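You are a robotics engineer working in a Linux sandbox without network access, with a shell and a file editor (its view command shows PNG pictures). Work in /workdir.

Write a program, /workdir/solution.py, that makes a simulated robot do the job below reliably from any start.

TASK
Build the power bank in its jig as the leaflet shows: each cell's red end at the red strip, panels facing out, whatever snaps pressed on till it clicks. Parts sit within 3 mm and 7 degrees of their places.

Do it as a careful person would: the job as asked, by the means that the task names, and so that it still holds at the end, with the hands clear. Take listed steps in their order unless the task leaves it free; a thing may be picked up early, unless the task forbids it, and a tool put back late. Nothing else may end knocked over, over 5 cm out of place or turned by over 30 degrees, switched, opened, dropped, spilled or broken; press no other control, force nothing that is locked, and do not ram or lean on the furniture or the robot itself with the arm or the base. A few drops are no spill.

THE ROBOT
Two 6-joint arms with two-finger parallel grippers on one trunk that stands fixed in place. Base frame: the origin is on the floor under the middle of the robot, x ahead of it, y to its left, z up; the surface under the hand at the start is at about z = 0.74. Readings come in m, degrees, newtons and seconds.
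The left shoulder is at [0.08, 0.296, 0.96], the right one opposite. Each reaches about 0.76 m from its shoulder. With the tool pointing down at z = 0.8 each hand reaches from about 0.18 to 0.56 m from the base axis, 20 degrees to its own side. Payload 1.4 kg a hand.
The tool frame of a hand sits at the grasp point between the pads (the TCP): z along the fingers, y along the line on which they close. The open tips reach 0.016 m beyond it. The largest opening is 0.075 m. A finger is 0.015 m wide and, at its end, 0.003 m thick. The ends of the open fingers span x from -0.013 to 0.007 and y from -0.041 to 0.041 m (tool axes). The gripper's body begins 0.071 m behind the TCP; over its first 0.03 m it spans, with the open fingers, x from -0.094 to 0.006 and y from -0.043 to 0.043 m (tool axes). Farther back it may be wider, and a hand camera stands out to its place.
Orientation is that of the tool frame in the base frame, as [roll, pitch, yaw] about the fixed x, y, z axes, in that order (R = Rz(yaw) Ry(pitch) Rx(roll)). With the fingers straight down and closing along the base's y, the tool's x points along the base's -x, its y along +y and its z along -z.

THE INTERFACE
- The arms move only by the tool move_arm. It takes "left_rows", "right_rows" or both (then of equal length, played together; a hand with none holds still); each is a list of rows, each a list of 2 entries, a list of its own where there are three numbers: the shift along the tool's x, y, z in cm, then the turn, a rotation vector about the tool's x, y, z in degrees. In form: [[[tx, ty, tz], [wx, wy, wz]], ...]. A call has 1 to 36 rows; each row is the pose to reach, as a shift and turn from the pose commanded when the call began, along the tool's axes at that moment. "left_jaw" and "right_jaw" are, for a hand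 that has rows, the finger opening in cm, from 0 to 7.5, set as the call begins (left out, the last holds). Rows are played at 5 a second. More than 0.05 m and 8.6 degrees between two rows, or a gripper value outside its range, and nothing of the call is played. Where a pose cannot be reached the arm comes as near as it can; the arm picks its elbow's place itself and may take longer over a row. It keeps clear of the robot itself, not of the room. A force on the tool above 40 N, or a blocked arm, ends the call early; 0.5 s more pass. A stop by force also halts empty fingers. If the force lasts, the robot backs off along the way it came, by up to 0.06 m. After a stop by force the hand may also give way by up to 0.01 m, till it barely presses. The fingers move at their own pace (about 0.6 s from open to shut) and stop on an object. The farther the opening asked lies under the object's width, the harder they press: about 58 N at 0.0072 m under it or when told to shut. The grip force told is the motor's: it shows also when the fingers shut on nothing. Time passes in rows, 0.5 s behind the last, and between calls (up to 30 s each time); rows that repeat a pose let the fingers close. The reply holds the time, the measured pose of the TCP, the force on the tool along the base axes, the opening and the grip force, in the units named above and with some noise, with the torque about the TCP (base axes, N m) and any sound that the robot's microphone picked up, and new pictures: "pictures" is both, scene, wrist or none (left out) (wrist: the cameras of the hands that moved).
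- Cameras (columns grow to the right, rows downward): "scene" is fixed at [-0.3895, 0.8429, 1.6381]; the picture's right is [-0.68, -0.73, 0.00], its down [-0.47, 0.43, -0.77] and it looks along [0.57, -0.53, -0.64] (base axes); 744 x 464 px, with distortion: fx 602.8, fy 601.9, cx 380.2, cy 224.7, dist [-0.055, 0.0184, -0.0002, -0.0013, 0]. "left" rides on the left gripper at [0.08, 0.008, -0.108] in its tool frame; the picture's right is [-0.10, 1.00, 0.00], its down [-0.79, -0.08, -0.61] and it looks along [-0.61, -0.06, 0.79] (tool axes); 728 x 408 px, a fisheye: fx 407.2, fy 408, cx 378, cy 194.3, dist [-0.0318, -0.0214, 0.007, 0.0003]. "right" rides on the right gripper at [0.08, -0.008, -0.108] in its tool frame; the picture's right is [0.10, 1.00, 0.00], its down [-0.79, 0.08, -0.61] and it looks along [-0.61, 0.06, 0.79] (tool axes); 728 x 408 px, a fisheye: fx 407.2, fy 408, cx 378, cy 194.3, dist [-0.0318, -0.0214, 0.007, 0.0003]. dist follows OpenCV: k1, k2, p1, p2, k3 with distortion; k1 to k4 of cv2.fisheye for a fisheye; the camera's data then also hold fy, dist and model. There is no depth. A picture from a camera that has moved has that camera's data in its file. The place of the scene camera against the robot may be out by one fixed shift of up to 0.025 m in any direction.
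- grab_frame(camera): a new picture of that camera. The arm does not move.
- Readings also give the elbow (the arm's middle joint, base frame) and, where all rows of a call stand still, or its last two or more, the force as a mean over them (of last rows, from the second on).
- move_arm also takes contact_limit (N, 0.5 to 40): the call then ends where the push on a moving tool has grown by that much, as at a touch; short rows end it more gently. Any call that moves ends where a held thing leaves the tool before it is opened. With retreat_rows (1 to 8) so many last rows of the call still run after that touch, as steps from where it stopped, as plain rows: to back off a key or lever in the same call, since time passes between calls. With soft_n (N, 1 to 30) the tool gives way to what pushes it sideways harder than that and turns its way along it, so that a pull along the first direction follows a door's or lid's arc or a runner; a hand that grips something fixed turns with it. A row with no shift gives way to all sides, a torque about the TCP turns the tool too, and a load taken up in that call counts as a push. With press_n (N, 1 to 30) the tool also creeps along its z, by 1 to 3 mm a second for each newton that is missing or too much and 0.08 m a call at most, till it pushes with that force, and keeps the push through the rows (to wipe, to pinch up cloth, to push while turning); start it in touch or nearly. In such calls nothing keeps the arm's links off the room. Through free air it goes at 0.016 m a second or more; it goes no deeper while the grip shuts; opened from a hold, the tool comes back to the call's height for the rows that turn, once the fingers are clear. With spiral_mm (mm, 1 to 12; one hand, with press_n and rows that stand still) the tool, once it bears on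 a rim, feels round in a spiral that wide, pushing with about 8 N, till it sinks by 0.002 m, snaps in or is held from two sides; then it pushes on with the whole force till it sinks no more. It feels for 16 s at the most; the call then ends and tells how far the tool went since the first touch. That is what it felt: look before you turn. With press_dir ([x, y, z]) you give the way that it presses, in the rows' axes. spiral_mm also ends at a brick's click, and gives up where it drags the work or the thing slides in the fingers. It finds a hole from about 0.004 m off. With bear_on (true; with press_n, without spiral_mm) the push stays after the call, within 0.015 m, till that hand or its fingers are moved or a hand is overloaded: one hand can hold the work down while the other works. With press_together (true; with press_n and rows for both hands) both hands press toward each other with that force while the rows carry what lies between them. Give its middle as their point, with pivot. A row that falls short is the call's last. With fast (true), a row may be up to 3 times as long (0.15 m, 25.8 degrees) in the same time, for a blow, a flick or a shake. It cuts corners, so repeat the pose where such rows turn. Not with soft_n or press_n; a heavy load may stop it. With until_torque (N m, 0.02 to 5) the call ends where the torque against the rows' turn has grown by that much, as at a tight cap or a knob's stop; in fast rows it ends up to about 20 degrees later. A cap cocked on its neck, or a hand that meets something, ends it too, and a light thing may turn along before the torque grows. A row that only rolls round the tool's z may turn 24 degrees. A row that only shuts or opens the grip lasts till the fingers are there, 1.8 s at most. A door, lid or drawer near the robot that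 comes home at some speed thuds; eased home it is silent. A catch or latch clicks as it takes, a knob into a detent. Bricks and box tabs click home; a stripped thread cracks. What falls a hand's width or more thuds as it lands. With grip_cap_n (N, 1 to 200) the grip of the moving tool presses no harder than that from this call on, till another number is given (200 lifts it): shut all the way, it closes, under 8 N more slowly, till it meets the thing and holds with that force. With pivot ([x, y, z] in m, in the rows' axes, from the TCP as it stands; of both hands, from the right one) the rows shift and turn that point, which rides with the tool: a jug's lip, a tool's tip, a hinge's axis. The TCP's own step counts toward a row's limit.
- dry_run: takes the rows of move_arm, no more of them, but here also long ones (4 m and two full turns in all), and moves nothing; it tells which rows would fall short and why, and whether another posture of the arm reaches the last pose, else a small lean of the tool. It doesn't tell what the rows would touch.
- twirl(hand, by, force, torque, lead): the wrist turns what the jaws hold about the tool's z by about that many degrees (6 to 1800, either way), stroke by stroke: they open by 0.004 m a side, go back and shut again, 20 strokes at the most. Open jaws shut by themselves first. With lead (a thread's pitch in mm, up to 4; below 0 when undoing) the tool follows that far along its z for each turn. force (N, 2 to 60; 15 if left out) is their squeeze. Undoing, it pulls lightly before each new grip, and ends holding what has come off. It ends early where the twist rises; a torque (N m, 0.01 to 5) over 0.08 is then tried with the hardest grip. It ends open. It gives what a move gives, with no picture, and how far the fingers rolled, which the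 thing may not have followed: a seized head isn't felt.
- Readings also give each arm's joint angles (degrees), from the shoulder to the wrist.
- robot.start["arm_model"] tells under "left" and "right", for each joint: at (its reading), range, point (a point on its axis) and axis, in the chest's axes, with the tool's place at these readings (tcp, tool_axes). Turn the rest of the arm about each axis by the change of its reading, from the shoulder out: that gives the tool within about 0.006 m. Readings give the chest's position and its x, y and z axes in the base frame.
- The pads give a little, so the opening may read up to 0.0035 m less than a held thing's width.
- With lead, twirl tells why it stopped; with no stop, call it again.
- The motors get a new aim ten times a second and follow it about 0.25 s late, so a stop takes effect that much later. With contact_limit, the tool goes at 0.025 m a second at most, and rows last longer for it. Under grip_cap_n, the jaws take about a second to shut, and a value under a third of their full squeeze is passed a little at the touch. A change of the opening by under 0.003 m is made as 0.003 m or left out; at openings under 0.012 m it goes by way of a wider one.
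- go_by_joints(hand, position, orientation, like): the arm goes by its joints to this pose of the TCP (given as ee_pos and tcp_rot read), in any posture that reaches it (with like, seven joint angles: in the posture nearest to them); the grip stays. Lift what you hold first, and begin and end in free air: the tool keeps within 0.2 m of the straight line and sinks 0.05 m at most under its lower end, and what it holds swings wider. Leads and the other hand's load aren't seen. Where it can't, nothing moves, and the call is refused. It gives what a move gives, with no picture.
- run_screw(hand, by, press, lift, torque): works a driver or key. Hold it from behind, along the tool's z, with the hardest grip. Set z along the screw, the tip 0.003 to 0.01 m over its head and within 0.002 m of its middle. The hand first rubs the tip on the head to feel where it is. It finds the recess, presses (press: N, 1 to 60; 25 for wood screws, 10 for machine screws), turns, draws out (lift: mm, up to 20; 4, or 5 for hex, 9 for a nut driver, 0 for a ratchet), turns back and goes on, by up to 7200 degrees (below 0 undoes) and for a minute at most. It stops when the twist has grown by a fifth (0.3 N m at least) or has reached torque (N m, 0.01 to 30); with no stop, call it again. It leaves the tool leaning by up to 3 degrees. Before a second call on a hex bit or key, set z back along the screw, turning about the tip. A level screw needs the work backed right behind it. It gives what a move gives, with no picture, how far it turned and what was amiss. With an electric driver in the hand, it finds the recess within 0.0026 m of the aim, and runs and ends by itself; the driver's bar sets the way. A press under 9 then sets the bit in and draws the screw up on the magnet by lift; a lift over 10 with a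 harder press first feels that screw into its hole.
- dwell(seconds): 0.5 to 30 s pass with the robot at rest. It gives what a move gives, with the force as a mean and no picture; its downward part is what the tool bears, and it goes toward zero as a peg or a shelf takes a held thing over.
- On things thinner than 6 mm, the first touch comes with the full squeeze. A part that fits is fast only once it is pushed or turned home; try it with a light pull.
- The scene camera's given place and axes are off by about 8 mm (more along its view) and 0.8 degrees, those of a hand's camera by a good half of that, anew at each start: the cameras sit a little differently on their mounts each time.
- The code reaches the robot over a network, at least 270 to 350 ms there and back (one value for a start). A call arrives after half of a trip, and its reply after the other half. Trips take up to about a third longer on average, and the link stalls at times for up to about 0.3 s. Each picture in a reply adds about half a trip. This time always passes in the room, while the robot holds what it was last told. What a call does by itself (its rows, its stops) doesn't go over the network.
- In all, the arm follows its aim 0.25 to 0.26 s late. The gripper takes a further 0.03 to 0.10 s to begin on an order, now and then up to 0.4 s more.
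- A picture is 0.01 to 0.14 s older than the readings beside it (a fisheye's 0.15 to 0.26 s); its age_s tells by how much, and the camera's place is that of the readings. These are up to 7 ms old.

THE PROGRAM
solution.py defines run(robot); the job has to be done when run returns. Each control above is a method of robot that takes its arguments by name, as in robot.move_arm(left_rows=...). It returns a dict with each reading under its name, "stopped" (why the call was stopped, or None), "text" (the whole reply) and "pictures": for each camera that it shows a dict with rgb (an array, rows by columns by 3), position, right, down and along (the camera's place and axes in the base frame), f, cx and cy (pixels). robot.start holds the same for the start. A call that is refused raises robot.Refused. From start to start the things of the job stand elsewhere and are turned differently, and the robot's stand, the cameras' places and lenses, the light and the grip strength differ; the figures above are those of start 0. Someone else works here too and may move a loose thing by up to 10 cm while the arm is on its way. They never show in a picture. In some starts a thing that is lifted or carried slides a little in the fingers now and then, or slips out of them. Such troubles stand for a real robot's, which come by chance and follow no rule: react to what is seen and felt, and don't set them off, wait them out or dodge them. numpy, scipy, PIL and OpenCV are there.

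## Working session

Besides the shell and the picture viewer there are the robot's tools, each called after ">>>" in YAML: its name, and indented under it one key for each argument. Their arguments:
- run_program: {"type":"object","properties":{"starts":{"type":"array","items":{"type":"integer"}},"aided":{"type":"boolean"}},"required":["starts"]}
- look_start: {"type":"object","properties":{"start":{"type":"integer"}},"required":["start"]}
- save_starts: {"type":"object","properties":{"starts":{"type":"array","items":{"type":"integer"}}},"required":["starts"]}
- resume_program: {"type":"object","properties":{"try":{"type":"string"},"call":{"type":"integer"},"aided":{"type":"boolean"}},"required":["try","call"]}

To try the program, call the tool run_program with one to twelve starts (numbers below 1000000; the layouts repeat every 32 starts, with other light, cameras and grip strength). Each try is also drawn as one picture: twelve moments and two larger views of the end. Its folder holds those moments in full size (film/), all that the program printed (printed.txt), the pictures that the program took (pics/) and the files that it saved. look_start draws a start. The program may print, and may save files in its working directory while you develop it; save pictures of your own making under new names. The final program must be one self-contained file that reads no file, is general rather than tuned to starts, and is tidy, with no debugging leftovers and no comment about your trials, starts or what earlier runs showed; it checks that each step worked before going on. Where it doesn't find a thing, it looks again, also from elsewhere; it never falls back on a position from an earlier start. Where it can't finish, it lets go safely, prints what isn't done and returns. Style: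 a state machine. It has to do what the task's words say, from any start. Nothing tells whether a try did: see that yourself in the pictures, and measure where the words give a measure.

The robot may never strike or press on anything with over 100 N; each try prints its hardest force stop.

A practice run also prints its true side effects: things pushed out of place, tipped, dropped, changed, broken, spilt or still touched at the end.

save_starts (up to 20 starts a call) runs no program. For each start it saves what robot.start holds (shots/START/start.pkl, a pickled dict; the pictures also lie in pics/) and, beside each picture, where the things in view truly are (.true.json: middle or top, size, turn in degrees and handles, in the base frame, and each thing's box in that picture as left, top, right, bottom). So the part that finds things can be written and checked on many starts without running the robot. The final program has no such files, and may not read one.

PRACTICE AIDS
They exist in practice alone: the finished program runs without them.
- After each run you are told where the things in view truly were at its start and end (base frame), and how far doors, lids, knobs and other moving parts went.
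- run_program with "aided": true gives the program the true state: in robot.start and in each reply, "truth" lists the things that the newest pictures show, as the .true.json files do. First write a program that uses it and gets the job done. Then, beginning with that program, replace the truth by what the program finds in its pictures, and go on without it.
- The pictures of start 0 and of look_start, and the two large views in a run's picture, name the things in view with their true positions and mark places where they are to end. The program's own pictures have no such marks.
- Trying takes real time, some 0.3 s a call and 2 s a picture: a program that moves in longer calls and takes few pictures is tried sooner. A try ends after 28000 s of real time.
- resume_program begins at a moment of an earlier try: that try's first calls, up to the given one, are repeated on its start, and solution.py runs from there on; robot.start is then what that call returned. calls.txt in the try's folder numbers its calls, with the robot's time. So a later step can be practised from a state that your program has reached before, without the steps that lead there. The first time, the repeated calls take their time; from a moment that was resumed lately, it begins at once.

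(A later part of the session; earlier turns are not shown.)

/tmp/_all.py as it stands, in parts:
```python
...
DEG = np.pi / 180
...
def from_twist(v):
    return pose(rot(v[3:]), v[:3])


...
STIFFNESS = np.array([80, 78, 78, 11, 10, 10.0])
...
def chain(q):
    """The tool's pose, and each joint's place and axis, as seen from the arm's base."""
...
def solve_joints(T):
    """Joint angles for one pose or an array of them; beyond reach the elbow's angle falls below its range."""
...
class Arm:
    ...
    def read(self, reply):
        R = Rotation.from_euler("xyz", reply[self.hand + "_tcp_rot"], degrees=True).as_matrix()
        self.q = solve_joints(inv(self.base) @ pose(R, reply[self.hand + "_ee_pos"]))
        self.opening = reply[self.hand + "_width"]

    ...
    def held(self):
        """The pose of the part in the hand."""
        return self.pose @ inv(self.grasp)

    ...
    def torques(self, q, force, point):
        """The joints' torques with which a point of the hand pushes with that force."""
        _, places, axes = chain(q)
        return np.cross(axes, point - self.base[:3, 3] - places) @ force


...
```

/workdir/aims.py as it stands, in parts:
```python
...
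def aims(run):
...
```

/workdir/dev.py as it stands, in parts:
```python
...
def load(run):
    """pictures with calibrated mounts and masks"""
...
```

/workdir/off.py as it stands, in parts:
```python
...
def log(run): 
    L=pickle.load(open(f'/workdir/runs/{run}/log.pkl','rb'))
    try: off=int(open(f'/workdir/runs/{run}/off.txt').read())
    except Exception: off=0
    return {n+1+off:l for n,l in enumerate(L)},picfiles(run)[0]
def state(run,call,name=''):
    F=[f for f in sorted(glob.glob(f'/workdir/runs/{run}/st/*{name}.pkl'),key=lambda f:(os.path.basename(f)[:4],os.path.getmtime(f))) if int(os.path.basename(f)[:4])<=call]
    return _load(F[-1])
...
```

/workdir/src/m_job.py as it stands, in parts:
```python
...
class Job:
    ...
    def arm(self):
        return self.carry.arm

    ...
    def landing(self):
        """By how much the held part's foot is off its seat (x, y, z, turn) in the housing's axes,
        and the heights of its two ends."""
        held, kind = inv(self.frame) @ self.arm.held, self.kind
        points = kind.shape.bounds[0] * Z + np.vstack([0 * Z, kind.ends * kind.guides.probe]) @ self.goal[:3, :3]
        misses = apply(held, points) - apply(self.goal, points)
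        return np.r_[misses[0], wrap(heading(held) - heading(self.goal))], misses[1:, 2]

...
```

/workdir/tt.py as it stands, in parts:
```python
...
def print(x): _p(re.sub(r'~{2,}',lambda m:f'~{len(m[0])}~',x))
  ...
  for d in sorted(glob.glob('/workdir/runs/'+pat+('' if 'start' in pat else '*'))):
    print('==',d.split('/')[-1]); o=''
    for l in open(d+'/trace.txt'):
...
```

```bash
cd /workdir && sed -i "s/print('==',d.split/print('== '+d.split/" tt.py; python3 tt.py 025_start{1,2,3,5,6,8,9,11,16,20,21} | cut -c1-220
```

```text
== 025_start1
[14] overview 469.8 90.2 740.0 trays 2 missing [] 37s
[15]red_str l c0.6 r5 p0: -1.4,-4.8,10.1/10.4 ~2~-3.6,-0.6,3.3/4.0 IN <e 0.4 1.1 true 506 109 760 y-90 t0>
   -0.8,-2.2,9.9/10.0 ~8~-4.5,1.9,1.8/6.2 IN <e 0.4 -1.7 true 506 110 760 y-90 t2>
   -1.7,-5.2,9.7/9.2 ~6~-4.2,-0.1,0.9/4.9 IN see0.66[0.3 0.1 0.2] done t=147
[60]black_s l c0.5 r0 p0: 0.6,4.7,9.3/9.8 ~13~1.8,-2.1,2.7/2.1 IN <e 1.2 0.6 true 436 108 760 y90 t1>
   0.6,4.3,9.4 ~11~5.0,-2.8,5.2/1.2 IN <e -0.7 0.8 true 436 106 761 y90 t3>
   1.3,4.6,9.9/9.8 ~23~6.7,1.8,7.4/9.5 OUT | 1.0,4.9,9.2/9.7 ~12~-2.1,-0.6,0.6/6.1 IN see0.51[0.0 -0.4 0.1] done t=318
[158]circuit r c0.7 r0 p7: 2.3,-0.3,3.5/3.7 ~5~0.5,3.4,-1.6/-1.6 IN <e 0.5 0.4 true 474 11 758 y-89 t1>
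   4.5,-1.8,5.3/5.0 ~2~-1.3,1.2,-0.3/0.7 IN <e 0.0 0.7 true 474 11 759 y-89 t2>
   2.0,0.2,3.2/3.4 ~7~0.1,2.5,-0.9/-1.4 IN see0.30[0.0 0.0 0.0] see0.60[2.2 1.0 1.8] [199] ** check -> plan setbacks 1.0 true 472 9 761 y-89 t11 
[201]circuit r c0.8 r-1 p18: 2.1,-0.9,3.3/3.4 ~1.4,3.9,-1.1/-1.1 IN see0.47[-0.3 0.6 -0.4] done t=460
[220]lamp_pa l c0.2 r-5 p7: -2.6,0.5,10.4/10.9 ~23~-0.8,8.0,8.9/9.3 OUT <e -1.0 -0.2 true 480 195 772 y-91 t1>
   -1.8,-1.2,10.3/10.1 ~23~-1.0,8.1,9.1/9.8 OUT <e -0.6 0.8 true 482 195 772 y-91 t1>
   -1.6,1.3,1.4/1.7 IN see0.80[-0.1 -2.4 3.3] done t=603
[298]port_pa r c0.3 r0 p7: 1.4,1.3,2.5/2.8 IN <e 0.1 -0.4 true 473 -14 763 y-90 t1>
   2.6,1.2,2.7/2.9 ~2.9,1.6,0.3/-0.1 IN <e -1.0 -0.3 true 474 -14 761 y-90 t0>
   3.2,-2.7,11.3/10.5 ~5~1.1,2.0,2.8/0.2 IN see0.50[0.2 -0.8 1.7] done t=676
== 025_start2
[14] overview 468.6 39.8 740.0 trays 2 missing [] 38s
[15]red_str l c0.6 r5 p7: -0.1,-3.2,7.9/7.8 ~4~-1.9,1.1,2.9/3.8 IN <e 0.4 1.1 true 507 57 762 y-90 t1>
   -0.6,-1.5,8.4/8.7 ~23~8.2,0.5,4.3/7.3 OUT <e 0.4 -1.7 true 506 49 765 y-90 t2>
   -0.9,-0.1,6.2/7.5 ~2~-2.5,-0.1,2.5/3.4 IN see0.59[-0.2 0.1 -0.0] done t=173
[77]black_s l c0.5 r0 p0: 0.8,3.2,8.1/8.4 ~23~0.6,0.0,4.9/2.5 OUT <e 1.2 0.6 true 438 57 763 y90 t1>
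   -0.8,3.0,8.2/8.3 ~7~2.2,-1.4,4.2/3.8 IN <e -0.7 0.8 true 437 57 763 y91 t1>
   1.7,5.1,9.1/9.5 ~9~0.4,-1.7,4.4/4.2 IN see0.52[-0.6 0.5 2.6] see0.64[-0.3 0.2 0.1] done t=309
[151]circuit r c0.6 r0 p0: 0.7,-0.3,-0.8 ~23~1.9,3.1,-1.6/-1.6 OUT <e 0.5 0.4 true 474 -41 758 y-89 t0>
   4.5,-1.9,5.1/4.9 ~2~-0.2,0.7,-0.8/0.2 IN <e 0.0 0.7 true 473 -41 758 y-90 t1>
   0.7,1.6,-0.8/-0.5 ~23~1.6,2.1,-1.2/-1.1 OUT | -4.8,1.1,3.8/4.0 ~5~0.8,2.0,-1.1/-1.5 IN see0.46[0.3 1.0 0.5] done t=474
[243]lamp_pa l c3.1 r-15 p34: [258] ** bring -> bring setbacks 1.0 true 475 143 776 y-90 t1 
2.1,9.5,8.4/10.3 ~23~-2.5,14.1,7.5/10.4 OUT <e -1.0 -0.2 true 490 146 772 y-90 t3>
   0.1,5.8,8.5/10.4 ~23~-2.8,14.1,7.6/10.1 OUT <e -0.6 0.8 true 491 146 772 y-90 t3>
   1.1,7.1,8.3/9.9 ~23~-2.5,13.8,7.5/10.0 OUT | 5.7,7.9,8.5/10.2 ~23~1.5,13.7,7.7/10.1 OUT [375] ** insert -> give_up setbacks 3.0 true 490 141 772 y-90 t3 
[380] ** give_up -> finish setbacks 3.0 true 327 -5 752 y150 t0 
== 025_start3
[14] overview 419.0 -10.3 740.0 trays 2 missing [] 40s
[15]red_str l c0.5 r0 p0: 0.2,-1.9,6.5/7.5 ~2~-0.9,-0.1,1.7/4.0 IN <e 0.4 1.1 true 457 7 761 y-90 t1>
   -3.4,-4.7,9.1/8.7 ~11~3.8,2.7,5.6/0.5 IN <e 0.4 -1.7 true 458 6 761 y-90 t3>
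   -0.7,-2.1,3.0/2.0 ~23~2.6,-0.4,3.8/1.7 OUT | 0.5,-0.6,3.3/2.4 ~23~2.6,-1.4,3.4/0.5 OUT | -1.8,-3.2,10.5/9.0 ~2.1,-1.3,4.8/2.7 IN see0.70[0.1 0.5 0.3] done t=251
[118]black_s l c0.5 r0 p0: 3.0,4.1,7.4/7.7 ~23~6.4,-0.7,5.5/6.8 OUT <e 1.2 0.6 true 389 -1 766 y90 t1>
   2.9,2.6,7.3/8.1 ~23~7.8,-0.6,4.9/6.9 OUT <e -0.7 0.8 true 389 -1 766 y90 t1>
   -0.1,3.8,7.5/8.5 ~23~8.1,-1.1,4.5/6.9 OUT | -1.4,4.8,8.0/9.4 ~12~0.9,-1.0,1.7/4.3 IN see0.49[0.1 -0.4 0.5] done t=465
[236]circuit r c0.6 r0 p0: 1.2,0.3,3.7/3.6 ~9~0.2,2.3,-1.2/-1.3 IN <e 0.5 0.4 true 424 -90 758 y-90 t2>
   2.9,1.3,3.3/3.5 ~7~0.8,2.3,-1.0/-1.4 IN <e 0.0 0.7 true 424 -90 759 y-90 t2>
   2.9,1.3,2.9/3.2 ~10~-4.4,-3.5,-1.1/0.2 IN see0.44[-0.7 -0.2 0.2] done t=571
[288]lamp_pa r c0.7 r0 p21: -4.1,2.9,10.4/10.9 ~-4.5,5.9,5.7/6.0 OUT <e -1.0 -0.2 true 427 99 767 y-90 t1>
   -2.3,-0.1,10.3/10.4 ~3~-0.0,1.9,0.9/0.2 IN <e -0.6 0.8 true 424 95 761 y-90 t0>
   -4.6,3.4,10.5/11.0 ~3~-3.7,6.3,4.7/5.9 OUT | 1.5,0.2,3.2/3.4 ~1.0,2.1,0.1/-0.0 IN see0.75[-0.0 -0.4 1.1] done t=654
[332]port_pa r c0.3 r0 p0: 1.2,0.7,1.3/1.5 IN <e 0.1 -0.4 true 423 -115 763 y-90 t0>
   2.4,-0.3,2.1/2.5 IN <e -1.0 -0.3 true 422 -115 764 y-90 t1>
   1.7,0.5,2.4/2.6 IN see0.47[0.3 -1.3 2.6] done t=710
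== 025_start5
[14] overview 420.0 39.7 740.0 trays 2 missing [] 39s
[15]red_str l c0.5 r0 p0: 2.0,-2.4,7.9/8.8 ~2~-2.3,-1.2,2.3/3.2 IN <e 0.4 1.1 true 456 59 760 y90 t0>
   0.6,-2.0,8.6/9.2 ~2~-2.8,1.2,2.1/3.7 IN <e 0.4 -1.7 true 456 59 760 y90 t1>
   -1.5,-4.5,9.6/9.0 ~23~7.6,-0.4,5.2/7.7 OUT | -2.5,-3.2,10.4/9.2 ~5~3.9,-1.6,5.7/0.7 IN see0.65[-0.2 0.0 1.6] done t=197
[85]black_s l c0.5 r0 p0: 1.4,3.7,6.7/7.9 ~23~7.9,0.5,5.5/7.1 OUT <e 1.2 0.6 true 388 50 766 y90 t1>
   2.0,2.5,6.4/7.4 ~23~5.9,0.4,4.8/5.9 OUT <e -0.7 0.8 true 388 53 766 y90 t1>
   -0.6,3.7,7.6/8.2 ~23~3.5,-0.6,5.6/-1.0 OUT | 0.9,4.6,7.5/7.8 ~12~2.2,-1.1,1.4/3.1 IN see0.49[-0.1 -0.6 0.5] done t=409
[201]circuit r c0.6 r0 p0: 2.2,1.4,3.0/3.1 ~11~-1.7,2.8,-2.1/-2.6 IN <e 0.5 0.4 true 424 -41 758 y-90 t1>
   0.9,1.1,2.3/2.5 ~11~-1.6,2.3,-2.3/-2.5 IN <e 0.0 0.7 true 424 -41 758 y-90 t1>
   1.7,0.9,2.8/2.9 ~9~-0.4,2.0,-2.0/-2.3 IN see0.46[0.3 0.9 0.4] done t=525
[259]lamp_pa r c1.9 r0 p35: -5.7,1.8,5.3/5.5 ~23~-4.0,7.1,4.3/5.1 OUT <e -1.0 -0.2 true 427 150 767 y-89 t1>
   -0.5,-0.5,1.8/1.5 IN <e -0.6 0.8 true 423 144 763 y-89 t0>
   -4.0,0.8,10.4/10.7 ~23~-2.3,9.2,8.7/10.3 OUT | 1.1,0.6,3.1/3.4 ~0.8,3.4,0.2/0.4 IN see0.74[-0.3 -0.4 0.8] done t=674
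[339]port_pa r c0.2 r0 p0: 2.5,-1.3,13.4/13.1 ~2~0.8,-4.4,5.4/5.9 IN <e 0.1 -0.4 true 421 -64 764 y-90 t0>
   1.1,-0.5,13.1/13.4 ~23~1.1,5.9,12.8/13.2 OUT <e -1.0 -0.3 true 430 -61 772 y-90 t1>
   1.7,-0.8,12.7 ~2~1.0,-4.1,3.3/3.7 IN ~3~see0.51[0.1 -2.3 2.6] done t=785
== 025_start6
[14] overview 520.9 39.6 740.0 trays 2 missing [] 47s
[15]red_str l c1.0 r10 p-7: 2.2,-1.3,4.4/5.0 ~23~3.4,-0.4,3.2/5.1 OUT <e 0.4 1.1 true 558 55 765 y90 t1>
   0.1,-6.0,5.5/6.0 ~23~7.9,0.4,2.5/5.4 OUT <e 0.4 -1.7 true 555 51 765 y90 t2>
   -0.8,-3.6,5.4/5.8 ~23~7.4,-0.3,2.0/4.6 OUT | 1.0,0.6,3.5/4.3 ~23~4.7,-1.2,2.2/4.3 OUT | -0.1,-0.3,2.8/3.4 ~23~3.8,-1.0,2.5/4.0 OUT [169] ** insert -> give_up setbacks 3.0 true 557 57 765 y91 t1 
[175] ** give_up -> finish setbacks 3.0 true 341 70 749 y-149 t0 
== 025_start8
[14] overview 420.2 89.9 740.0 trays 2 missing ['display'] 44s
[15]red_str l c0.7 r5 p-7: [27] ** take -> plan setbacks 1.0 true 602 394 757 y-101 t8 
[29]red_str l c0.7 r0 p-7: [40] ** take -> plan setbacks 2.0 true 604 394 757 y-101 t11 
[42]red_str l c1.6 r-5 p21: 1.3,-1.7,1.6/1.7 ~3.1,-1.4,1.0/0.4 IN <e 0.4 1.1 true 457 106 759 y90 t1>
   1.5,-1.3,8.7/9.6 ~3~3.3,0.4,1.5/1.5 IN <e 0.4 -1.7 true 456 106 759 y90 t1>
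   1.6,-1.3,0.8/1.5 IN see0.00[0.0 0.0 0.0] see0.73[-0.4 -0.4 0.6] done t=203
[77]black_s l c0.6 r0 p7: [89] ** take -> plan setbacks 1.0 true 556 404 757 y-101 t11 
[92]black_s l c0.5 r0 p0: 0.4,2.9,9.4/10.3 ~10~-5.5,1.9,1.8/4.8 IN <e 1.2 0.6 true 387 110 760 y89 t2>
   -0.2,4.3,9.7/9.4 ~6~-4.3,2.4,2.6/5.7 IN <e -0.7 0.8 true 387 110 761 y89 t2>
   1.3,4.3,9.1/9.5 ~9~4.3,-2.6,3.5/0.6 IN see0.59[-0.4 0.6 0.0] done t=348
[152]circuit r c0.6 r0 p0: 2.5,-1.3,3.6 ~5~-0.2,3.5,-1.8/-1.9 IN <e 0.5 0.4 true 424 9 758 y-90 t1>
   3.6,0.2,3.1/3.0 ~5~0.1,3.4,-1.9/-1.9 IN <e 0.0 0.7 true 424 9 758 y-90 t1>
   2.3,0.7,2.9/2.8 ~9~-1.0,1.8,-1.6/-1.9 IN see0.45[0.0 0.6 0.1] done t=442
[201]lamp_pa l c0.6 r-10 p14: -1.8,3.6,11.4/12.0 ~23~-0.9,12.0,10.1/11.7 OUT <e -1.0 -0.2 true 434 194 772 y-90 t2>
   -4.5,0.0,6.0/6.3 ~23~-4.2,7.5,5.0/5.7 OUT <e -0.6 0.8 true 431 199 766 y-90 t2>
   -1.0,1.0,10.9/11.3 ~2~-1.7,-3.3,5.1/6.2 IN ~3~see0.77[-0.2 -2.1 3.3] done t=589
[280] ** plan -> search setbacks 1.0
[284] ** search -> plan setbacks 1.0
[285]port_pa r c0.3 r0 p0: 0.9,0.5,1.9/2.2 IN <e 0.1 -0.4 true 422 -15 763 y-90 t0>
   1.6,-0.1,3.5/3.9 ~1.8,3.0,0.5/0.5 IN <e -1.0 -0.3 true 424 -14 762 y-90 t0>
   1.2,0.2,2.2/2.6 IN see0.49[0.4 -2.3 2.4] done t=665
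== 025_start9
[14] overview 519.9 39.4 740.0 trays 2 missing [] 50s
[15]red_str l c3.8 r25 p0: [27] !! stopped in row 24 (left hand): the force on the tool passed its limit at 40 N (the readings are from after the stop); the commanded pose is no
[27] ** HALTED stopped in row 24 (left hand): the force on the tool passed its limit at 40 N (the readings are from after the stop); the commanded pos
[28] ** recover -> bring setbacks 1.0 true 563 244 811 y-21 t11 
[29] !! stopped in row 5 (left hand): the force on the tool passed its limit at 40 N (the readings are from after the stop); the commanded pose is now
[29] ** HALTED stopped in row 5 (left hand): the force on the tool passed its limit at 40 N (the readings are from after the stop); the commanded pose
[30] ** recover -> put_aside setbacks 2.0 true 530 249 770 y-21 t5 
[30] ** put_aside -> bring setbacks 2.0 true 530 249 770 y-21 t5 
3.7,55.5,10.5/15.6 ~6.4,30.2,2.4/6.9 OUT <e 0.4 1.1 true 586 53 768 y89 t10>
   [43] !! left hand out of reach, approached as far as the arm can: row 1 (row 1: the arm can't take that pose from this posture; short by 0.031 m and 7
[43] ** HALTED a pose is out of reach
[46] !! stopped in row 1 (left hand): the force on the tool passed its limit at 40 N (the readings are from after the stop); the commanded pose is now
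[46] ** HALTED stopped in row 1 (left hand): the force on the tool passed its limit at 40 N (the readings are from after the stop); the commanded pose
[54] ** give_up -> finish setbacks 4.0 true 334 55 758 y-148 t98 
== 025_start11
[14] overview 469.6 89.8 740.0 trays 2 missing [] 41s
[15]red_str l c1.2 r-15 p0: -1.2,-5.6,10.0/9.2 ~7~0.9,-0.2,2.8/1.9 IN <e 0.4 1.1 true 508 107 760 y90 t1>
   -1.7,-5.5,10.2/8.9 ~23~6.8,1.5,5.0/7.6 OUT <e 0.4 -1.7 true 507 101 764 y90 t3>
   -2.5,-2.7,10.5/9.5 ~5~5.0,-0.8,6.3/2.4 IN see0.66[-0.2 -0.3 0.3] done t=195
[85]black_s l c0.6 r-5 p0: 2.8,5.1,10.3/11.5 ~7~1.3,-2.9,3.8/3.9 IN <e 1.2 0.6 true 436 106 759 y90 t1>
   1.4,3.7,10.6 ~14~-2.0,-1.2,2.3/3.7 IN <e -0.7 0.8 true 437 109 759 y90 t1>
   1.1,4.0,11.1/11.3 ~8~-4.0,0.5,6.8/6.9 IN ~3~see0.67[0.9 -0.4 1.7] done t=325
[151]circuit r c0.9 r0 p14: 2.7,-3.2,6.2/5.9 ~1.3,2.0,0.1/-0.3 IN <e 0.5 0.4 true 472 10 759 y-90 t1>
   2.9,1.1,-0.5 ~23~1.6,3.1,-0.6/-0.8 OUT <e 0.0 0.7 true 474 11 758 y-90 t2>
   0.9,1.3,-1.0 ~23~0.5,3.0,-1.2/-1.3 OUT | -2.6,-0.0,-0.7 ~23~-0.6,1.8,-0.5/-1.1 OUT | -0.0,0.6,1.6/1.9 ~23~1.2,2.4,-1.1/-1.1 OUT [280] ** insert -> give_up setbacks 3.0 true 474 9 758 y-89 t0 
[285] ** give_up -> finish setbacks 3.0 true 326 -6 745 y-90 t0 
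== 025_start16
[14] overview 418.2 -9.8 740.0 trays 2 missing [] 39s
[16]red_str l c0.5 r0 p0: 0.1,-2.4,8.8/9.2 ~23~5.2,-1.1,5.6/7.2 OUT <e 0.4 1.1 true 458 -2 764 y-90 t3>
   -1.7,-4.4,9.9/8.7 ~23~6.9,-0.7,4.4/7.3 OUT <e 0.4 -1.7 true 455 -4 764 y-90 t3>
   -0.0,-3.4,11.0/10.5 ~10~-3.4,2.7,2.7/6.7 IN ~3~see0.71[0.7 -0.1 1.1] done t=227
[109]black_s l c1.5 r0 p7: 0.4,3.5,7.7/8.5 ~7~1.7,-3.3,2.1/2.0 IN <e 1.2 0.6 true 388 7 762 y-90 t2>
   -0.2,4.4,8.7/9.0 ~12~-8.8,-2.5,3.4/4.3 OUT <e -0.7 0.8 true 386 18 764 y-90 t3>
   1.9,1.4,8.9 ~2.5,1.2,4.6/3.2 IN see0.00[0.0 0.0 0.0] see0.70[0.1 -0.2 0.2] done t=359
[159]circuit r c0.6 r0 p0: 1.7,-0.5,4.1/4.2 ~9~-0.4,2.1,-0.1/-0.6 IN <e 0.5 0.4 true 424 -91 759 y-89 t3>
   2.8,0.2,3.9/4.0 ~9~-0.5,1.5,-0.4/-0.6 IN <e 0.0 0.7 true 424 -90 759 y-90 t3>
   2.0,0.5,4.1/4.3 ~7~0.5,1.6,-0.2/-0.7 IN see0.43[0.2 0.9 0.2] done t=466
[211]lamp_pa r c0.7 r0 p21: -4.3,0.7,11.0/10.8 ~-4.3,3.8,5.6/5.1 IN <e -1.0 -0.2 true 424 99 767 y-89 t1>
   -2.4,-0.8,11.2/10.7 ~3~-4.5,6.0,5.1/5.5 OUT <e -0.6 0.8 true 427 100 767 y-89 t2>
   -1.5,1.6,10.8 ~3~-0.6,2.5,0.2/-0.3 IN see0.75[-0.4 -1.6 2.2] done t=540
[247]port_pa r c0.2 r0 p0: 1.9,-0.0,1.8/2.0 IN <e 0.1 -0.4 true 422 -113 763 y-90 t1>
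   2.0,-0.4,2.6/2.7 IN <e -1.0 -0.3 true 422 -113 763 y-90 t0>
   1.6,0.0,2.7/2.9 ~1.4,2.9,-0.2/-0.3 IN see0.47[-0.0 -2.0 3.3] done t=607
== 025_start20
[14] overview 519.6 89.7 740.0 trays 2 missing [] 48s
[15]red_str l c0.9 r10 p-7: 1.2,-1.3,2.5 ~23~4.1,-0.2,0.5/2.9 OUT <e 0.4 1.1 true 558 106 758 y90 t0>
   3.6,-3.9,9.9/11.3 ~5~3.9,0.5,2.4/4.1 IN <e 0.4 -1.7 true 555 106 758 y90 t1>
   1.6,-1.1,1.7/3.2 ~4.8,-1.1,0.6/2.0 IN see0.68[-0.8 -0.1 3.4] done t=174
[78]black_s l c0.6 r0 p0: 0.4,4.0,7.3/8.0 ~7~0.0,-2.6,-1.0/-0.5 IN <e 1.2 0.6 true 486 106 758 y-90 t1>
   -0.5,5.0,7.5/8.0 ~10~-4.4,-0.1,0.3/3.6 IN <e -0.7 0.8 true 486 110 761 y-90 t3>
   0.3,2.9,7.9/8.7 ~6~-4.8,0.8,-0.7/-0.3 IN see0.66[0.4 0.4 0.3] done t=273
[136]circuit r c1.5 r0 p21: -0.3,0.4,-1.0/-0.7 ~23~2.1,3.7,-1.6/-1.7 OUT <e 0.5 0.4 true 524 10 758 y-90 t1>
   1.8,0.7,3.2/3.4 ~2.7,3.1,-1.1/-1.5 IN <e 0.0 0.7 true 524 9 758 y-90 t1>
   0.8,1.0,-0.9/-0.6 ~23~1.3,3.7,-1.1/-1.1 OUT | -3.6,0.5,3.7/3.8 ~9~2.4,2.8,-0.3/-0.4 IN see0.49[0.0 1.1 0.1] done t=440
[232]lamp_pa l c1.4 r-15 p20: -3.1,1.1,11.2/11.7 ~23~-2.6,11.8,10.2/11.8 OUT <e -1.0 -0.2 true 535 196 772 y-90 t2>
   -4.6,-1.6,6.1/6.3 ~23~-2.7,8.3,4.9/5.8 OUT <e -0.6 0.8 true 533 199 766 y-90 t2>
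   -2.0,-0.8,3.3/3.6 ~-2.3,0.3,0.9/0.4 IN see0.80[-0.1 -1.7 2.6] done t=580
[311]port_pa r c0.9 r0 p14: 0.8,1.4,0.8 IN <e 0.1 -0.4 true 523 -14 763 y-90 t0>
   3.0,-1.7,9.8/9.6 ~3~1.8,2.9,0.5/-0.9 IN <e -1.0 -0.3 true 524 -13 762 y-90 t1>
   1.2,0.9,-0.1/-0.0 IN see0.51[1.2 -2.4 3.2] done t=651
== 025_start21
[14] overview 518.8 90.0 740.0 trays 2 missing ['display'] 55s
[15]red_str l c1.1 r10 p-7: -0.4,-5.3,11.1/9.8 ~23~8.7,-0.7,4.8/8.6 OUT <e 0.4 1.1 true 558 101 764 y90 t3>
   3.4,-5.3,10.8/11.2 ~8~-4.1,2.3,3.2/6.9 IN <e 0.4 -1.7 true 556 110 761 y90 t3>
   0.3,-1.9,10.8/11.6 ~2~-1.2,0.0,2.7/3.7 IN see0.56[0.8 -0.2 4.8] see0.70[-0.3 -0.3 0.7] done t=188
[84]black_s l c0.6 r5 p0: 0.3,5.8,8.4/8.9 ~7~2.6,-2.2,3.8/1.7 IN <e 1.2 0.6 true 486 108 761 y-90 t1>
   -1.7,4.6,8.9/8.4 ~9~6.0,-2.4,3.4/1.0 OUT <e -0.7 0.8 true 486 106 761 y-90 t1>
   1.1,5.1,9.2/8.2 ~23~6.4,2.0,5.4/7.4 OUT | -1.0,3.8,8.7/9.6 ~16~-2.2,0.1,-0.1/5.1 IN see0.48[-0.1 0.6 0.3] done t=345
[178]circuit r c1.9 r0 p28: 1.4,0.8,-0.0/0.4 ~3~2.5,1.0,-3.8/-4.6 IN <e 0.5 0.4 true 524 12 758 y-90 t1>
   3.5,-4.5,6.7/6.4 ~5.0,-2.8,-8.2/-10.1 IN <e 0.0 0.7 true 524 12 758 y-90 t1>
   m? m? 3.4,1.2,4.6/5.2 ~3~3.3,0.7,0.1/-0.8 IN see0.00[0.0 0.0 0.0] see0.08[0.0 0.0 0.0] [219] ** check -> plan setbacks 1.0 true 521 -6 758 y-98 t18 
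[220] ** inspect -> plan setbacks 2.0 true 521 -6 758 y-98 t18 
[220] ** plan -> give_up setbacks 3.0
[220] ** give_up -> finish setbacks 3.0
```

```bash
cd /workdir && grep -E "hop|rub" runs/025_start3/trace.txt | sed -n '/^\[1[23][0-9]\]/p' | head -14 | cut -c1-130; echo; grep -E "hop|rub" runs/025_start20/trace.txt | sed -n '/^\[2[45][0-9]\]/p' | head -12 | cut -c1-130; echo;  grep -E "hop|rub" runs/025_start6/trace.txt | head -14 | cut -c1-130; echo; sed -n 1,22p runs/025_start9/trace.txt | cut -c1-200
```

```text
[131]   hop 0.0 3.2 -> 3.0 4.1 7.6 0.2 ends 7.4 7.7 F [1.5, -0.8, 4.3]
[132]   rub 8.0 2.5 -4.4 0.0 -> 7.0 5.4 7.3 0.1 ends 7.0 7.7 F [-1.8, 3.3, 3.4]
[133]   rub -5.7 0.9 -4.7 -0.0 -> 3.7 6.5 8.5 -0.2 ends 6.7 10.3 F [4.6, -7.3, 4.4]
[134]   rub 6.1 -1.4 -3.5 0.0 -> 5.7 4.0 7.4 -0.0 ends 7.1 7.6 F [-2.4, 4.5, 3.8]
[135]   rub -12.4 -2.9 -4.6 0.1 -> -2.3 4.0 8.0 -0.6 ends 6.4 9.6 F [0.9, -4.2, 4.2]
[136]   rub 4.8 -4.5 -4.0 0.3 -> 2.6 1.8 7.8 0.1 ends 7.5 8.0 F [-2.7, 2.9, 2.4]
[137]   rub -14.1 -5.0 -4.2 0.3 -> -2.4 2.4 8.0 -0.2 ends 6.3 9.7 F [1.0, -5.5, 5.8]
[138]   rub 6.2 -5.5 -4.0 0.4 -> 4.5 -0.0 7.8 0.3 ends 7.8 7.7 F [-3.1, 4.8, 2.4]
[139]   rub -15.5 -6.1 -4.2 0.2 -> -1.1 0.8 5.1 0.2 ends 2.1 8.2 F [0.8, -2.8, 3.9]

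[246]   hop -2.8 0.0 -> -3.1 1.1 11.5 0.2 ends 11.2 11.7 F [-5.7, 1.1, 6.5]
[247]   rub -3.5 4.9 -0.5 0.0 -> -2.3 6.8 11.3 0.1 ends 10.9 11.7 F [-3.6, 0.9, 4.7]
[248]   rub -3.1 -7.8 -0.7 -0.0 -> 0.2 7.7 11.3 -0.1 ends 9.7 12.9 F [5.0, -0.9, 2.5]
[249]   rub -3.5 5.4 -0.7 -0.0 -> -1.3 10.4 11.1 0.1 ends 10.3 11.8 F [-4.0, -0.2, 4.0]
[250]   rub -3.0 -12.0 -0.9 -0.1 -> -0.4 8.9 11.2 0.1 ends 9.1 13.3 F [3.5, -1.1, 1.9]
[251]   rub -2.8 6.5 -0.8 -0.1 -> -1.2 11.6 11.0 0.1 ends 10.3 11.8 F [-5.5, 0.5, 3.8]
[252]   rub -2.0 -12.4 -1.0 -0.2 -> 0.7 8.3 11.1 -0.1 ends 9.0 13.2 F [2.2, 0.6, 2.1]
[253]   rub -1.8 6.5 -0.9 -0.1 -> 0.1 12.4 11.0 0.1 ends 10.3 11.8 F [-3.0, 1.4, 2.8]
[254]   rub -1.2 -12.0 -1.0 -0.2 -> 1.8 8.1 10.9 -0.1 ends 8.8 13.0 F [3.1, -0.4, 2.8]
[255]   rub -1.1 6.5 -1.1 -0.2 -> 0.9 11.9 10.7 0.0 ends 9.9 11.5 F [-7.3, 2.4, 3.6]
[256]   rub -0.5 -12.3 -1.3 -0.2 -> 2.4 8.2 10.7 -0.1 ends 8.6 12.8 F [3.5, -0.7, 2.6]
[257]   rub -0.2 6.5 -1.3 -0.2 -> 1.0 12.6 10.9 0.2 ends 10.1 11.7 F [-3.7, 0.4, 3.3]

[30]   hop 0.0 -3.2 -> 2.2 -1.3 4.7 0.0 ends 4.4 5.0 F [2.2, 0.6, 2.2]
[31]   rub 7.9 -4.8 -7.3 0.0 -> 3.2 -1.7 3.8 0.1 ends 3.7 3.9 F [-5.2, 4.8, 3.5]
[32]   rub -6.2 -4.6 -8.2 -0.0 -> -0.6 0.4 3.5 0.0 ends 2.4 4.6 F [2.9, -1.7, 4.0]
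[33]   rub 9.0 -5.1 -8.5 -0.0 -> 2.9 -1.4 3.2 0.4 ends 2.5 3.8 F [-5.4, 5.2, 3.0]
[34]   rub -9.4 -4.7 -8.8 -0.2 -> -0.9 0.5 3.7 0.0 ends 2.0 5.4 F [4.0, -2.0, 3.0]
[35]   rub 10.2 -4.7 -8.3 -0.2 -> 3.3 -1.1 3.3 0.3 ends 2.9 3.7 F [-9.2, 6.2, 2.7]
[36]   rub -12.3 -4.0 -8.7 -0.3 -> -1.9 1.2 4.2 -0.1 ends 2.2 6.2 F [9.6, -5.3, 1.6]
[37]   rub 10.4 -3.9 -7.8 -0.3 -> 3.3 -0.5 3.6 0.2 ends 3.0 4.1 F [-6.7, 5.9, 3.4]
[38]   rub -13.3 -3.0 -8.4 -0.3 -> -2.4 1.2 3.8 -0.2 ends 1.7 5.8 F [9.7, -4.5, 3.0]
[39]   rub 10.1 -2.5 -8.2 -0.2 -> 3.5 0.1 4.0 0.2 ends 3.6 4.5 F [-0.9, 3.8, 4.1]
[40]   rub -13.7 -1.3 -8.0 -0.3 -> -2.2 1.1 3.9 -0.2 ends 1.7 6.0 F [3.7, -2.9, 2.9]
[41]   rub 9.6 -0.4 -8.1 -0.2 -> 3.3 -0.2 3.5 0.1 ends 2.9 4.1 F [-2.3, 3.7, 3.4]
[42]   rub -14.1 1.3 -8.5 -0.3 -> -1.6 1.1 3.2 -0.1 ends 1.4 5.1 F [-7.5, 0.7, 3.6]
[43]   rub 8.9 1.6 -8.8 -0.3 -> 3.1 -0.1 3.2 0.0 ends 2.7 3.7 F [-11.1, 6.0, 3.5]

[14] overview 519.9 39.4 740.0 trays 2 missing [] 50s
[14] PLAN red_strip left c3.8 final r25 p0 at -22 0 17 open 17.3 t=35 0s
[15]     fit tray 0.59 n549 d 1.0 1.0 -2.5 -0.3 0.1 0.0
[15]   reexamine 0.63 0.49 d -1.9 -0.1 -0.3 -0.4 -0.1 -0.6 
[15] inspect red_strip left c3.8 final r25 p0 at -22 0 17 open 17.3 true 714 359 757 y-93 t0 (est 712.8 358.2 756.6) 1s
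[19]   settle 2.0 0.0 4.3 bias 1.3 -2.4 3.0
[24]   settle -11.4 -0.1 -21.8 bias -6.9 -0.8 -8.0
[25]   grip 0.0 -> 2.5 F 56.0
[26]     fit part 0.77 n55 d -0.2 0.8 0.4 0.8 0.3 0.1
[26]    gauge d -0.2 0.8 0.4 0.8 0.3 0.1 true 702 359 798 y-93 t21 (est 707.1 357.7 790.8)
[27]    !! stopped in row 24 (left hand): the force on the tool passed its limit at 40 N (the readings are from after the stop); the commanded pose is now the measured one
[27] ** HALTED stopped in row 24 (left hand): the force on the tool passed its limit at 40 N (the readings are from after the stop); the commanded pose is now the me
[28] ** recover -> bring setbacks 1.0 true 563 244 811 y-21 t11 (est 571.9 240.5 803.9)
[29]    !! stopped in row 5 (left hand): the force on the tool passed its limit at 40 N (the readings are from after the stop); the commanded pose is now the measured one
[29] ** HALTED stopped in row 5 (left hand): the force on the tool passed its limit at 40 N (the readings are from after the stop); the commanded pose is now the mea
[30] ** recover -> put_aside setbacks 2.0 true 530 249 770 y-21 t5 (est 536.1 246.5 753.2)
[30] ** put_aside -> bring setbacks 2.0 true 530 249 770 y-21 t5 (est 536.1 246.5 753.2)
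[33]     fit part 0.25 n67 d -0.2 0.6 1.2 0.5 0.3 -0.1
[33]     fit part 0.19 n67 d -1.6 0.2 6.1 0.2 3.7 -0.0
[33]    gauge d 0.0 -0.0 -0.0 0.0 -0.0 -0.0 
[33]     fit housing 0.76 n900 d 4.0 2.2 0.6 0.1 -0.1 -0.2
[33]   measure True 4.8 55.0 41.9 14.4 -2.1 -0.3 true 609 53 806 y89 t10 (est 611.7 48.9 800.0)
```

```bash
cd /workdir && cat > dq.py <<'EOF'
from off import *
run=sys.argv[1]; a,b=map(int,sys.argv[2:4])
L,_=log(run); j=state(run,a); arm=j.arm
c0=int(os.path.basename([f for f in sorted(glob.glob(f'/workdir/runs/{run}/st/*.pkl')) if int(os.path.basename(f)[:4])<=a][-1])[:4])
aim=arm.aim
for n in range(c0+1,b+1):
    name,k,r=L[n]; rows=k[arm.hand+'_rows']; t=np.r_[np.array(rows[-1][0])/100,np.array(rows[-1][1])*DEG]
    aim=solve_joints(chain(aim)[0]@from_twist(t)); q0=arm.q; arm.read(r)
    if n>=a: print(n,'cmd-q',V((aim-arm.q)/DEG,2),'| tau',V((aim-arm.q)*STIFFNESS,2),'| dq',V((arm.q-q0)/DEG,2),'| land',V(j.landing()[0]*U[:4]))
print(V(arm.q/DEG))
J=np.array([arm.torques(arm.q,j.frame[:3,i],arm.held[:3,3]) for i in range(3)])
print(J); print('C mm/N\n',J@np.diag(1/STIFFNESS)@J.T*1e3)
EOF
python3 dq.py 025_start3 129 139; python3 dq.py 025_start20 244 253
```

```text
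129 cmd-q -0.28 0.54 -0.45 -0.18 -0.16 0.09 | tau -0.39 0.74 -0.61 -0.03 -0.03 0.02 | dq -0.02 0.00 -0.00 0.00 -0.00 -0.02 | land -0.7 -1.2 17.5 0.1
130 cmd-q -0.27 0.53 -0.42 -0.20 -0.16 0.10 | tau -0.38 0.71 -0.57 -0.04 -0.03 0.02 | dq -0.01 0.02 -0.03 0.02 -0.00 -0.01 | land -0.6 -1.2 17.5 0.1
131 cmd-q -0.04 0.98 0.84 -1.64 -0.01 0.14 | tau -0.05 1.34 1.14 -0.31 -0.00 0.02 | dq -0.07 2.42 -2.40 -0.16 -0.00 0.12 | land 5.1 3.5 8.3 -0.1
132 cmd-q -0.36 1.33 0.37 -1.25 0.02 -0.28 | tau -0.51 1.81 0.50 -0.24 0.00 -0.05 | dq -0.24 0.62 -1.18 0.28 -0.03 -0.14 | land 9.1 4.8 8.1 -0.2
133 cmd-q 0.27 1.17 1.34 -0.38 0.02 0.15 | tau 0.38 1.59 1.82 -0.07 0.00 0.03 | dq 0.36 -2.38 4.10 -3.34 -0.01 0.60 | land 5.8 5.9 9.3 -0.5
134 cmd-q -0.32 1.10 0.59 -0.92 0.56 -0.38 | tau -0.44 1.49 0.81 -0.18 0.10 -0.07 | dq -0.60 1.56 -2.50 2.25 -0.52 -0.73 | land 7.8 3.4 8.1 -0.3
135 cmd-q 0.47 1.09 1.35 -0.11 0.48 -0.16 | tau 0.65 1.48 1.84 -0.02 0.08 -0.03 | dq 0.65 -3.12 5.66 -4.03 0.05 1.19 | land -0.2 3.4 8.8 -0.9
136 cmd-q -0.53 1.40 0.25 -0.87 0.56 -0.75 | tau -0.74 1.91 0.34 -0.17 0.10 -0.13 | dq -0.58 2.20 -3.99 3.27 -0.06 -1.23 | land 4.7 1.2 8.5 -0.2
137 cmd-q 0.57 0.87 1.70 -0.09 0.54 0.14 | tau 0.80 1.19 2.32 -0.02 0.09 0.03 | dq 0.45 -2.56 4.67 -3.73 -0.00 0.69 | land -0.3 1.8 8.8 -0.5
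138 cmd-q -0.39 1.17 0.65 -1.26 0.65 -0.47 | tau -0.54 1.59 0.89 -0.24 0.11 -0.08 | dq -0.80 2.88 -5.24 4.21 -0.08 -1.23 | land 6.6 -0.6 8.5 -0.0
139 cmd-q 0.34 0.73 1.46 0.74 -0.62 0.40 | tau 0.48 0.99 1.99 0.14 -0.11 0.07 | dq 1.06 -3.11 6.21 -5.39 1.24 1.03 | land 0.9 0.2 6.0 -0.0
-46.5 50.2 78.0 46.3 1.1 40.7
[[-0.3258 -0.1421 -0.2644 -0.189   0.1298 -0.0016]
 [ 0.2922 -0.1356 -0.2524 -0.1804 -0.1312  0.0556]
 [ 0.     -0.4163 -0.2135  0.0162 -0.0337  0.0028]]
C mm/N
 [[7.4126 1.3008 0.7661]
 [1.3008 7.1095 1.6065]
 [0.7661 1.6065 2.9446]]
244 cmd-q 0.14 0.40 0.31 -0.37 0.07 0.12 | tau 0.19 0.54 0.42 -0.07 0.01 0.02 | dq 0.14 0.18 0.63 -0.81 -0.01 0.22 | land -0.6 2.4 17.3 0.3
245 cmd-q 0.14 0.42 0.27 -0.36 0.07 0.13 | tau 0.19 0.57 0.37 -0.07 0.01 0.02 | dq -0.00 -0.02 0.03 -0.02 -0.00 -0.00 | land -0.6 2.3 17.3 0.3
246 cmd-q 0.13 1.34 0.82 -1.70 0.27 0.29 | tau 0.18 1.83 1.12 -0.33 0.05 0.05 | dq 0.54 0.42 0.89 -1.53 0.03 0.43 | land -5.3 3.1 11.2 0.4
247 cmd-q 0.15 1.51 0.17 -0.91 0.20 0.18 | tau 0.20 2.05 0.23 -0.17 0.03 0.03 | dq 0.09 0.89 -1.55 0.32 0.11 0.20 | land -4.5 8.8 11.1 0.3
248 cmd-q 0.03 0.79 1.00 1.37 0.22 -0.03 | tau 0.04 1.08 1.36 0.26 0.04 -0.01 | dq -0.32 -1.57 3.50 -4.26 -0.15 -0.16 | land -2.0 9.8 11.0 0.1
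249 cmd-q 0.21 1.46 0.08 -0.07 0.31 0.28 | tau 0.29 1.98 0.10 -0.01 0.05 0.05 | dq 0.26 1.75 -3.61 3.49 0.05 0.08 | land -3.5 12.4 10.8 0.3
250 cmd-q -0.21 0.64 1.06 2.51 0.18 -0.06 | tau -0.30 0.87 1.45 0.48 0.03 -0.01 | dq -0.15 -2.31 4.96 -5.31 -0.05 -0.15 | land -2.6 11.0 10.9 0.3
251 cmd-q 0.13 1.43 0.12 -0.10 0.32 0.30 | tau 0.18 1.95 0.16 -0.02 0.06 0.05 | dq 0.18 2.57 -5.43 5.52 0.06 0.17 | land -3.5 13.6 10.8 0.3
252 cmd-q -0.17 0.65 1.03 2.52 0.25 -0.12 | tau -0.24 0.88 1.40 0.48 0.04 -0.02 | dq -0.36 -2.61 5.52 -5.55 -0.14 -0.15 | land -1.5 10.5 10.8 0.1
253 cmd-q 0.16 1.26 0.45 -0.27 0.35 0.35 | tau 0.23 1.72 0.62 -0.05 0.06 0.06 | dq 0.21 2.83 -5.93 5.76 0.09 0.02 | land -2.1 14.4 10.8 0.3
-13.9 44.6 87.2 24.7 -6.1 -12.0
[[-0.4754 -0.0443 -0.0885 -0.0606  0.1815 -0.0497]
 [ 0.1022 -0.1829 -0.3657 -0.2504 -0.0388  0.0029]
 [ 0.     -0.4661 -0.2808 -0.0582 -0.0115  0.0019]]
C mm/N
 [[6.8247 0.573  0.6858]
 [0.573  8.1259 3.7788]
 [0.6858 3.7788 4.1172]]
```

```bash
cd /workdir && cat > fr3.py <<'EOF'
from off import *
for s in (0,1,2,3,5,6,8,11,16,20,21):
    run=f'025_start{s}'; L,_=log(run); ST=pickle.load(open('shots/0/start.pkl','rb'))
    j=state(run,14); arms={a.hand:a for a in j.rig.arms}; aims={h:a.aim for h,a in arms.items()}; D={h:[] for h in arms}
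    for n in range(15,len(L)+1):
        name,k,r=L[n]
        if name!='move_arm' or r['stopped']: break
        h='left' if 'left_rows' in k else 'right'; arm=arms[h]; rows=k[h+'_rows']
        Q=[solve_joints(chain(aims[h])[0]@from_twist(np.r_[np.array(x[0])/100,np.array(x[1])*DEG])) for x in rows[-6:]]
        aims[h]=Q[-1]; arm.read(r)
        if r['pictures'] and len(rows)>6: 
            d=Q[-1]-Q[0]; D[h].append(np.where(abs(d)>1.5*DEG,(Q[-1]-arm.q)*np.sign(d)*STIFFNESS,np.nan))
    print(s,*[f'{h[0]} {V(np.nanmedian(D[h],0),2)} sd {V(np.nanstd(D[h],0)[:4],2)} |' for h in D if D[h]])
EOF
python3 fr3.py 2>/dev/null; sed -n 2,30p runs/025_start8/trace.txt | cut -c1-160; python3 -c "
import pickle;s=pickle.load(open('/workdir/shots/0/start.pkl','rb'));print([j['range'] for j in s['arm_model']['left']['joints']] if 'joints' in s['arm_model']['left'] else s['arm_model']['left'])" | cut -c1-400
```

```text
0 l 0.23 0.65 0.08 0.05 nan 0.03 sd 0.07 0.23 0.40 0.06 | r 0.26 0.49 -0.08 0.06 nan 0.06 sd 0.15 0.26 0.35 0.04 |
1 l 0.13 0.47 0.31 0.08 nan 0.05 sd 0.07 0.32 0.64 0.06 | r 0.02 0.44 0.49 0.11 0.06 0.02 sd 0.10 0.21 0.37 0.04 |
2 l 0.13 0.62 -0.46 0.01 nan 0.04 sd 0.13 0.63 0.86 0.08 | r -0.05 0.53 0.10 0.02 nan 0.07 sd 0.01 0.06 0.33 0.06 |
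3 l 0.14 0.73 0.36 0.07 nan 0.04 sd 0.16 0.28 0.43 0.06 | r 0.08 0.55 0.18 0.04 0.08 0.02 sd 0.09 0.27 0.50 0.05 |
5 l 0.15 0.71 0.38 0.07 nan 0.07 sd 0.12 0.37 0.89 0.03 | r 0.15 0.67 -0.07 0.03 0.07 0.02 sd 0.16 0.50 0.75 0.08 |
6 l 0.09 -0.04 -1.26 -0.03 nan 0.04 sd 0.00 0.38 1.15 0.08 |
8 l 0.02 0.45 0.47 0.04 0.03 0.04 sd 0.08 0.41 0.94 0.12 | r 0.02 0.83 0.00 -0.00 0.08 0.04 sd 0.12 0.33 0.61 0.06 |
11 l 0.09 0.57 -0.24 0.07 nan 0.05 sd 0.01 0.62 1.23 0.09 | r 0.23 0.75 0.82 0.01 0.00 0.01 sd 0.07 0.29 0.61 0.06 |
16 l 0.11 0.54 0.03 0.01 0.04 0.04 sd 0.14 0.32 0.60 0.05 | r 0.08 0.49 0.30 0.06 0.05 0.05 sd 0.05 0.29 0.51 0.05 |
20 l -0.03 0.81 0.42 0.06 nan 0.04 sd 0.20 0.62 0.80 0.06 | r -0.07 0.65 0.18 0.05 0.06 0.02 sd 0.13 0.81 0.95 0.11 |
21 l 0.07 -0.47 -0.61 0.02 0.05 0.03 sd 0.18 0.53 0.92 0.08 | r 0.06 0.47 -1.73 -0.03 0.02 0.02 sd 0.05 1.33 1.23 0.50 |
[14] PLAN red_strip left c0.7 final r0 p-7 at 1 0 17 open 17.3 t=34 1s
[15]     fit tray 0.10 n577 d -1.2 3.5 6.6 1.4 -0.3 -0.5
[15]   reexamine 0.00 0.54 d 0.0 0.0 0.0 0.0 0.0 0.0 
[15]   reexamine 0.49 0.54 d -1.2 17.0 8.2 -2.2 -1.6 -0.7 
[15]   reexamine 0.54 0.53 d -0.2 -0.1 0.5 -0.0 0.0 0.1 
[15] inspect red_strip left c0.7 final r5 p-7 at 1 0 17 open 17.3 true 603 394 757 y-101 t0 (est 619.3 385.2 756.6) 1s
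[19]   settle 0.4 -0.4 1.9 bias 0.4 -2.4 -0.1
[24]   settle -1.1 -1.2 -1.1 bias -1.1 -2.4 -1.5
[25]   grip 0.0 -> 0.0 F 43.5
[26]   grip 17.3 -> 17.0 F 0.1
[27] ** take -> plan setbacks 1.0 true 602 394 757 y-101 t8 (est 619.3 385.2 756.6)
[27] PLAN red_strip left c0.9 final r-10 p7 at 1 0 17 open 17.3 t=87 0s
[28]     fit tray 0.67 n590 d -1.4 3.7 1.4 0.4 -0.1 0.2
[28]   reexamine 0.00 0.43 d 0.0 0.0 0.0 0.0 0.0 0.0 
[28]   reexamine 0.52 0.43 d 4.7 -17.0 7.3 8.9 -0.3 0.1 
[28]   reexamine 0.38 0.40 d 0.8 -1.3 0.7 -0.1 -0.0 -0.0 
[29]     fit tray 0.60 n505 d -1.3 3.5 1.0 0.1 0.6 0.0
[29]   reexamine 0.62 0.53 d -0.3 -2.4 0.5 -0.5 0.0 -0.1 
[29] inspect red_strip left c0.7 final r0 p-7 at -1 0 17 open 17.3 true 602 394 757 y-101 t8 (est 603.5 390.3 757.1) 2s
[32]   settle 0.1 0.7 0.1 bias 0.6 -0.8 -0.9
[37]   settle -3.6 -0.6 -7.7 bias -2.2 -1.0 -3.1
[38]   grip 0.0 -> 0.0 F 42.8
[39]   grip 17.3 -> 17.0 F 0.0
[40] ** take -> plan setbacks 2.0 true 604 394 757 y-101 t11 (est 603.5 390.3 757.1)
[40] PLAN red_strip left c1.6 final r-5 p21 at -4 0 18 open 17.3 t=119 0s
[41]     fit tray 0.74 n598 d -1.2 -1.0 -0.5 0.2 0.1 0.1
[41]   reexamine 0.00 0.00 d 0.0 0.0 0.0 0.0 0.0 0.0 
[41]   reexamine 0.00 0.00 d 0.0 0.0 0.0 0.0 0.0 0.0 
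[42]     fit tray 0.67 n415 d 0.1 -1.0 -0.2 -0.2 -0.2 0.1
{'at': [11.7, 7.97, 0.0, 87.1, 85.15, 89.37, 11.67], 'range': [[-148.0, 173.0], [-88.0, 118.0], [0.0, 0.0], [2.0, 175.0], [-88.0, 88.0], [2.0, 178.0], [-118.0, 118.0]], 'point': [[0.06, 0.3, -0.0409], [0.0796, 0.2959, 0.0], [0.0796, 0.2959, 0.0], [0.1154, 0.2885, 0.2614], [0.3596, 0.2379, 0.2996], [0.398, 0.23, 0.2254], [0.3591, 0.2377, 0.1903]], 'axis': [[0.0, 0.0, -1.0], [0.2027, 0.9792, 0.0], [
```

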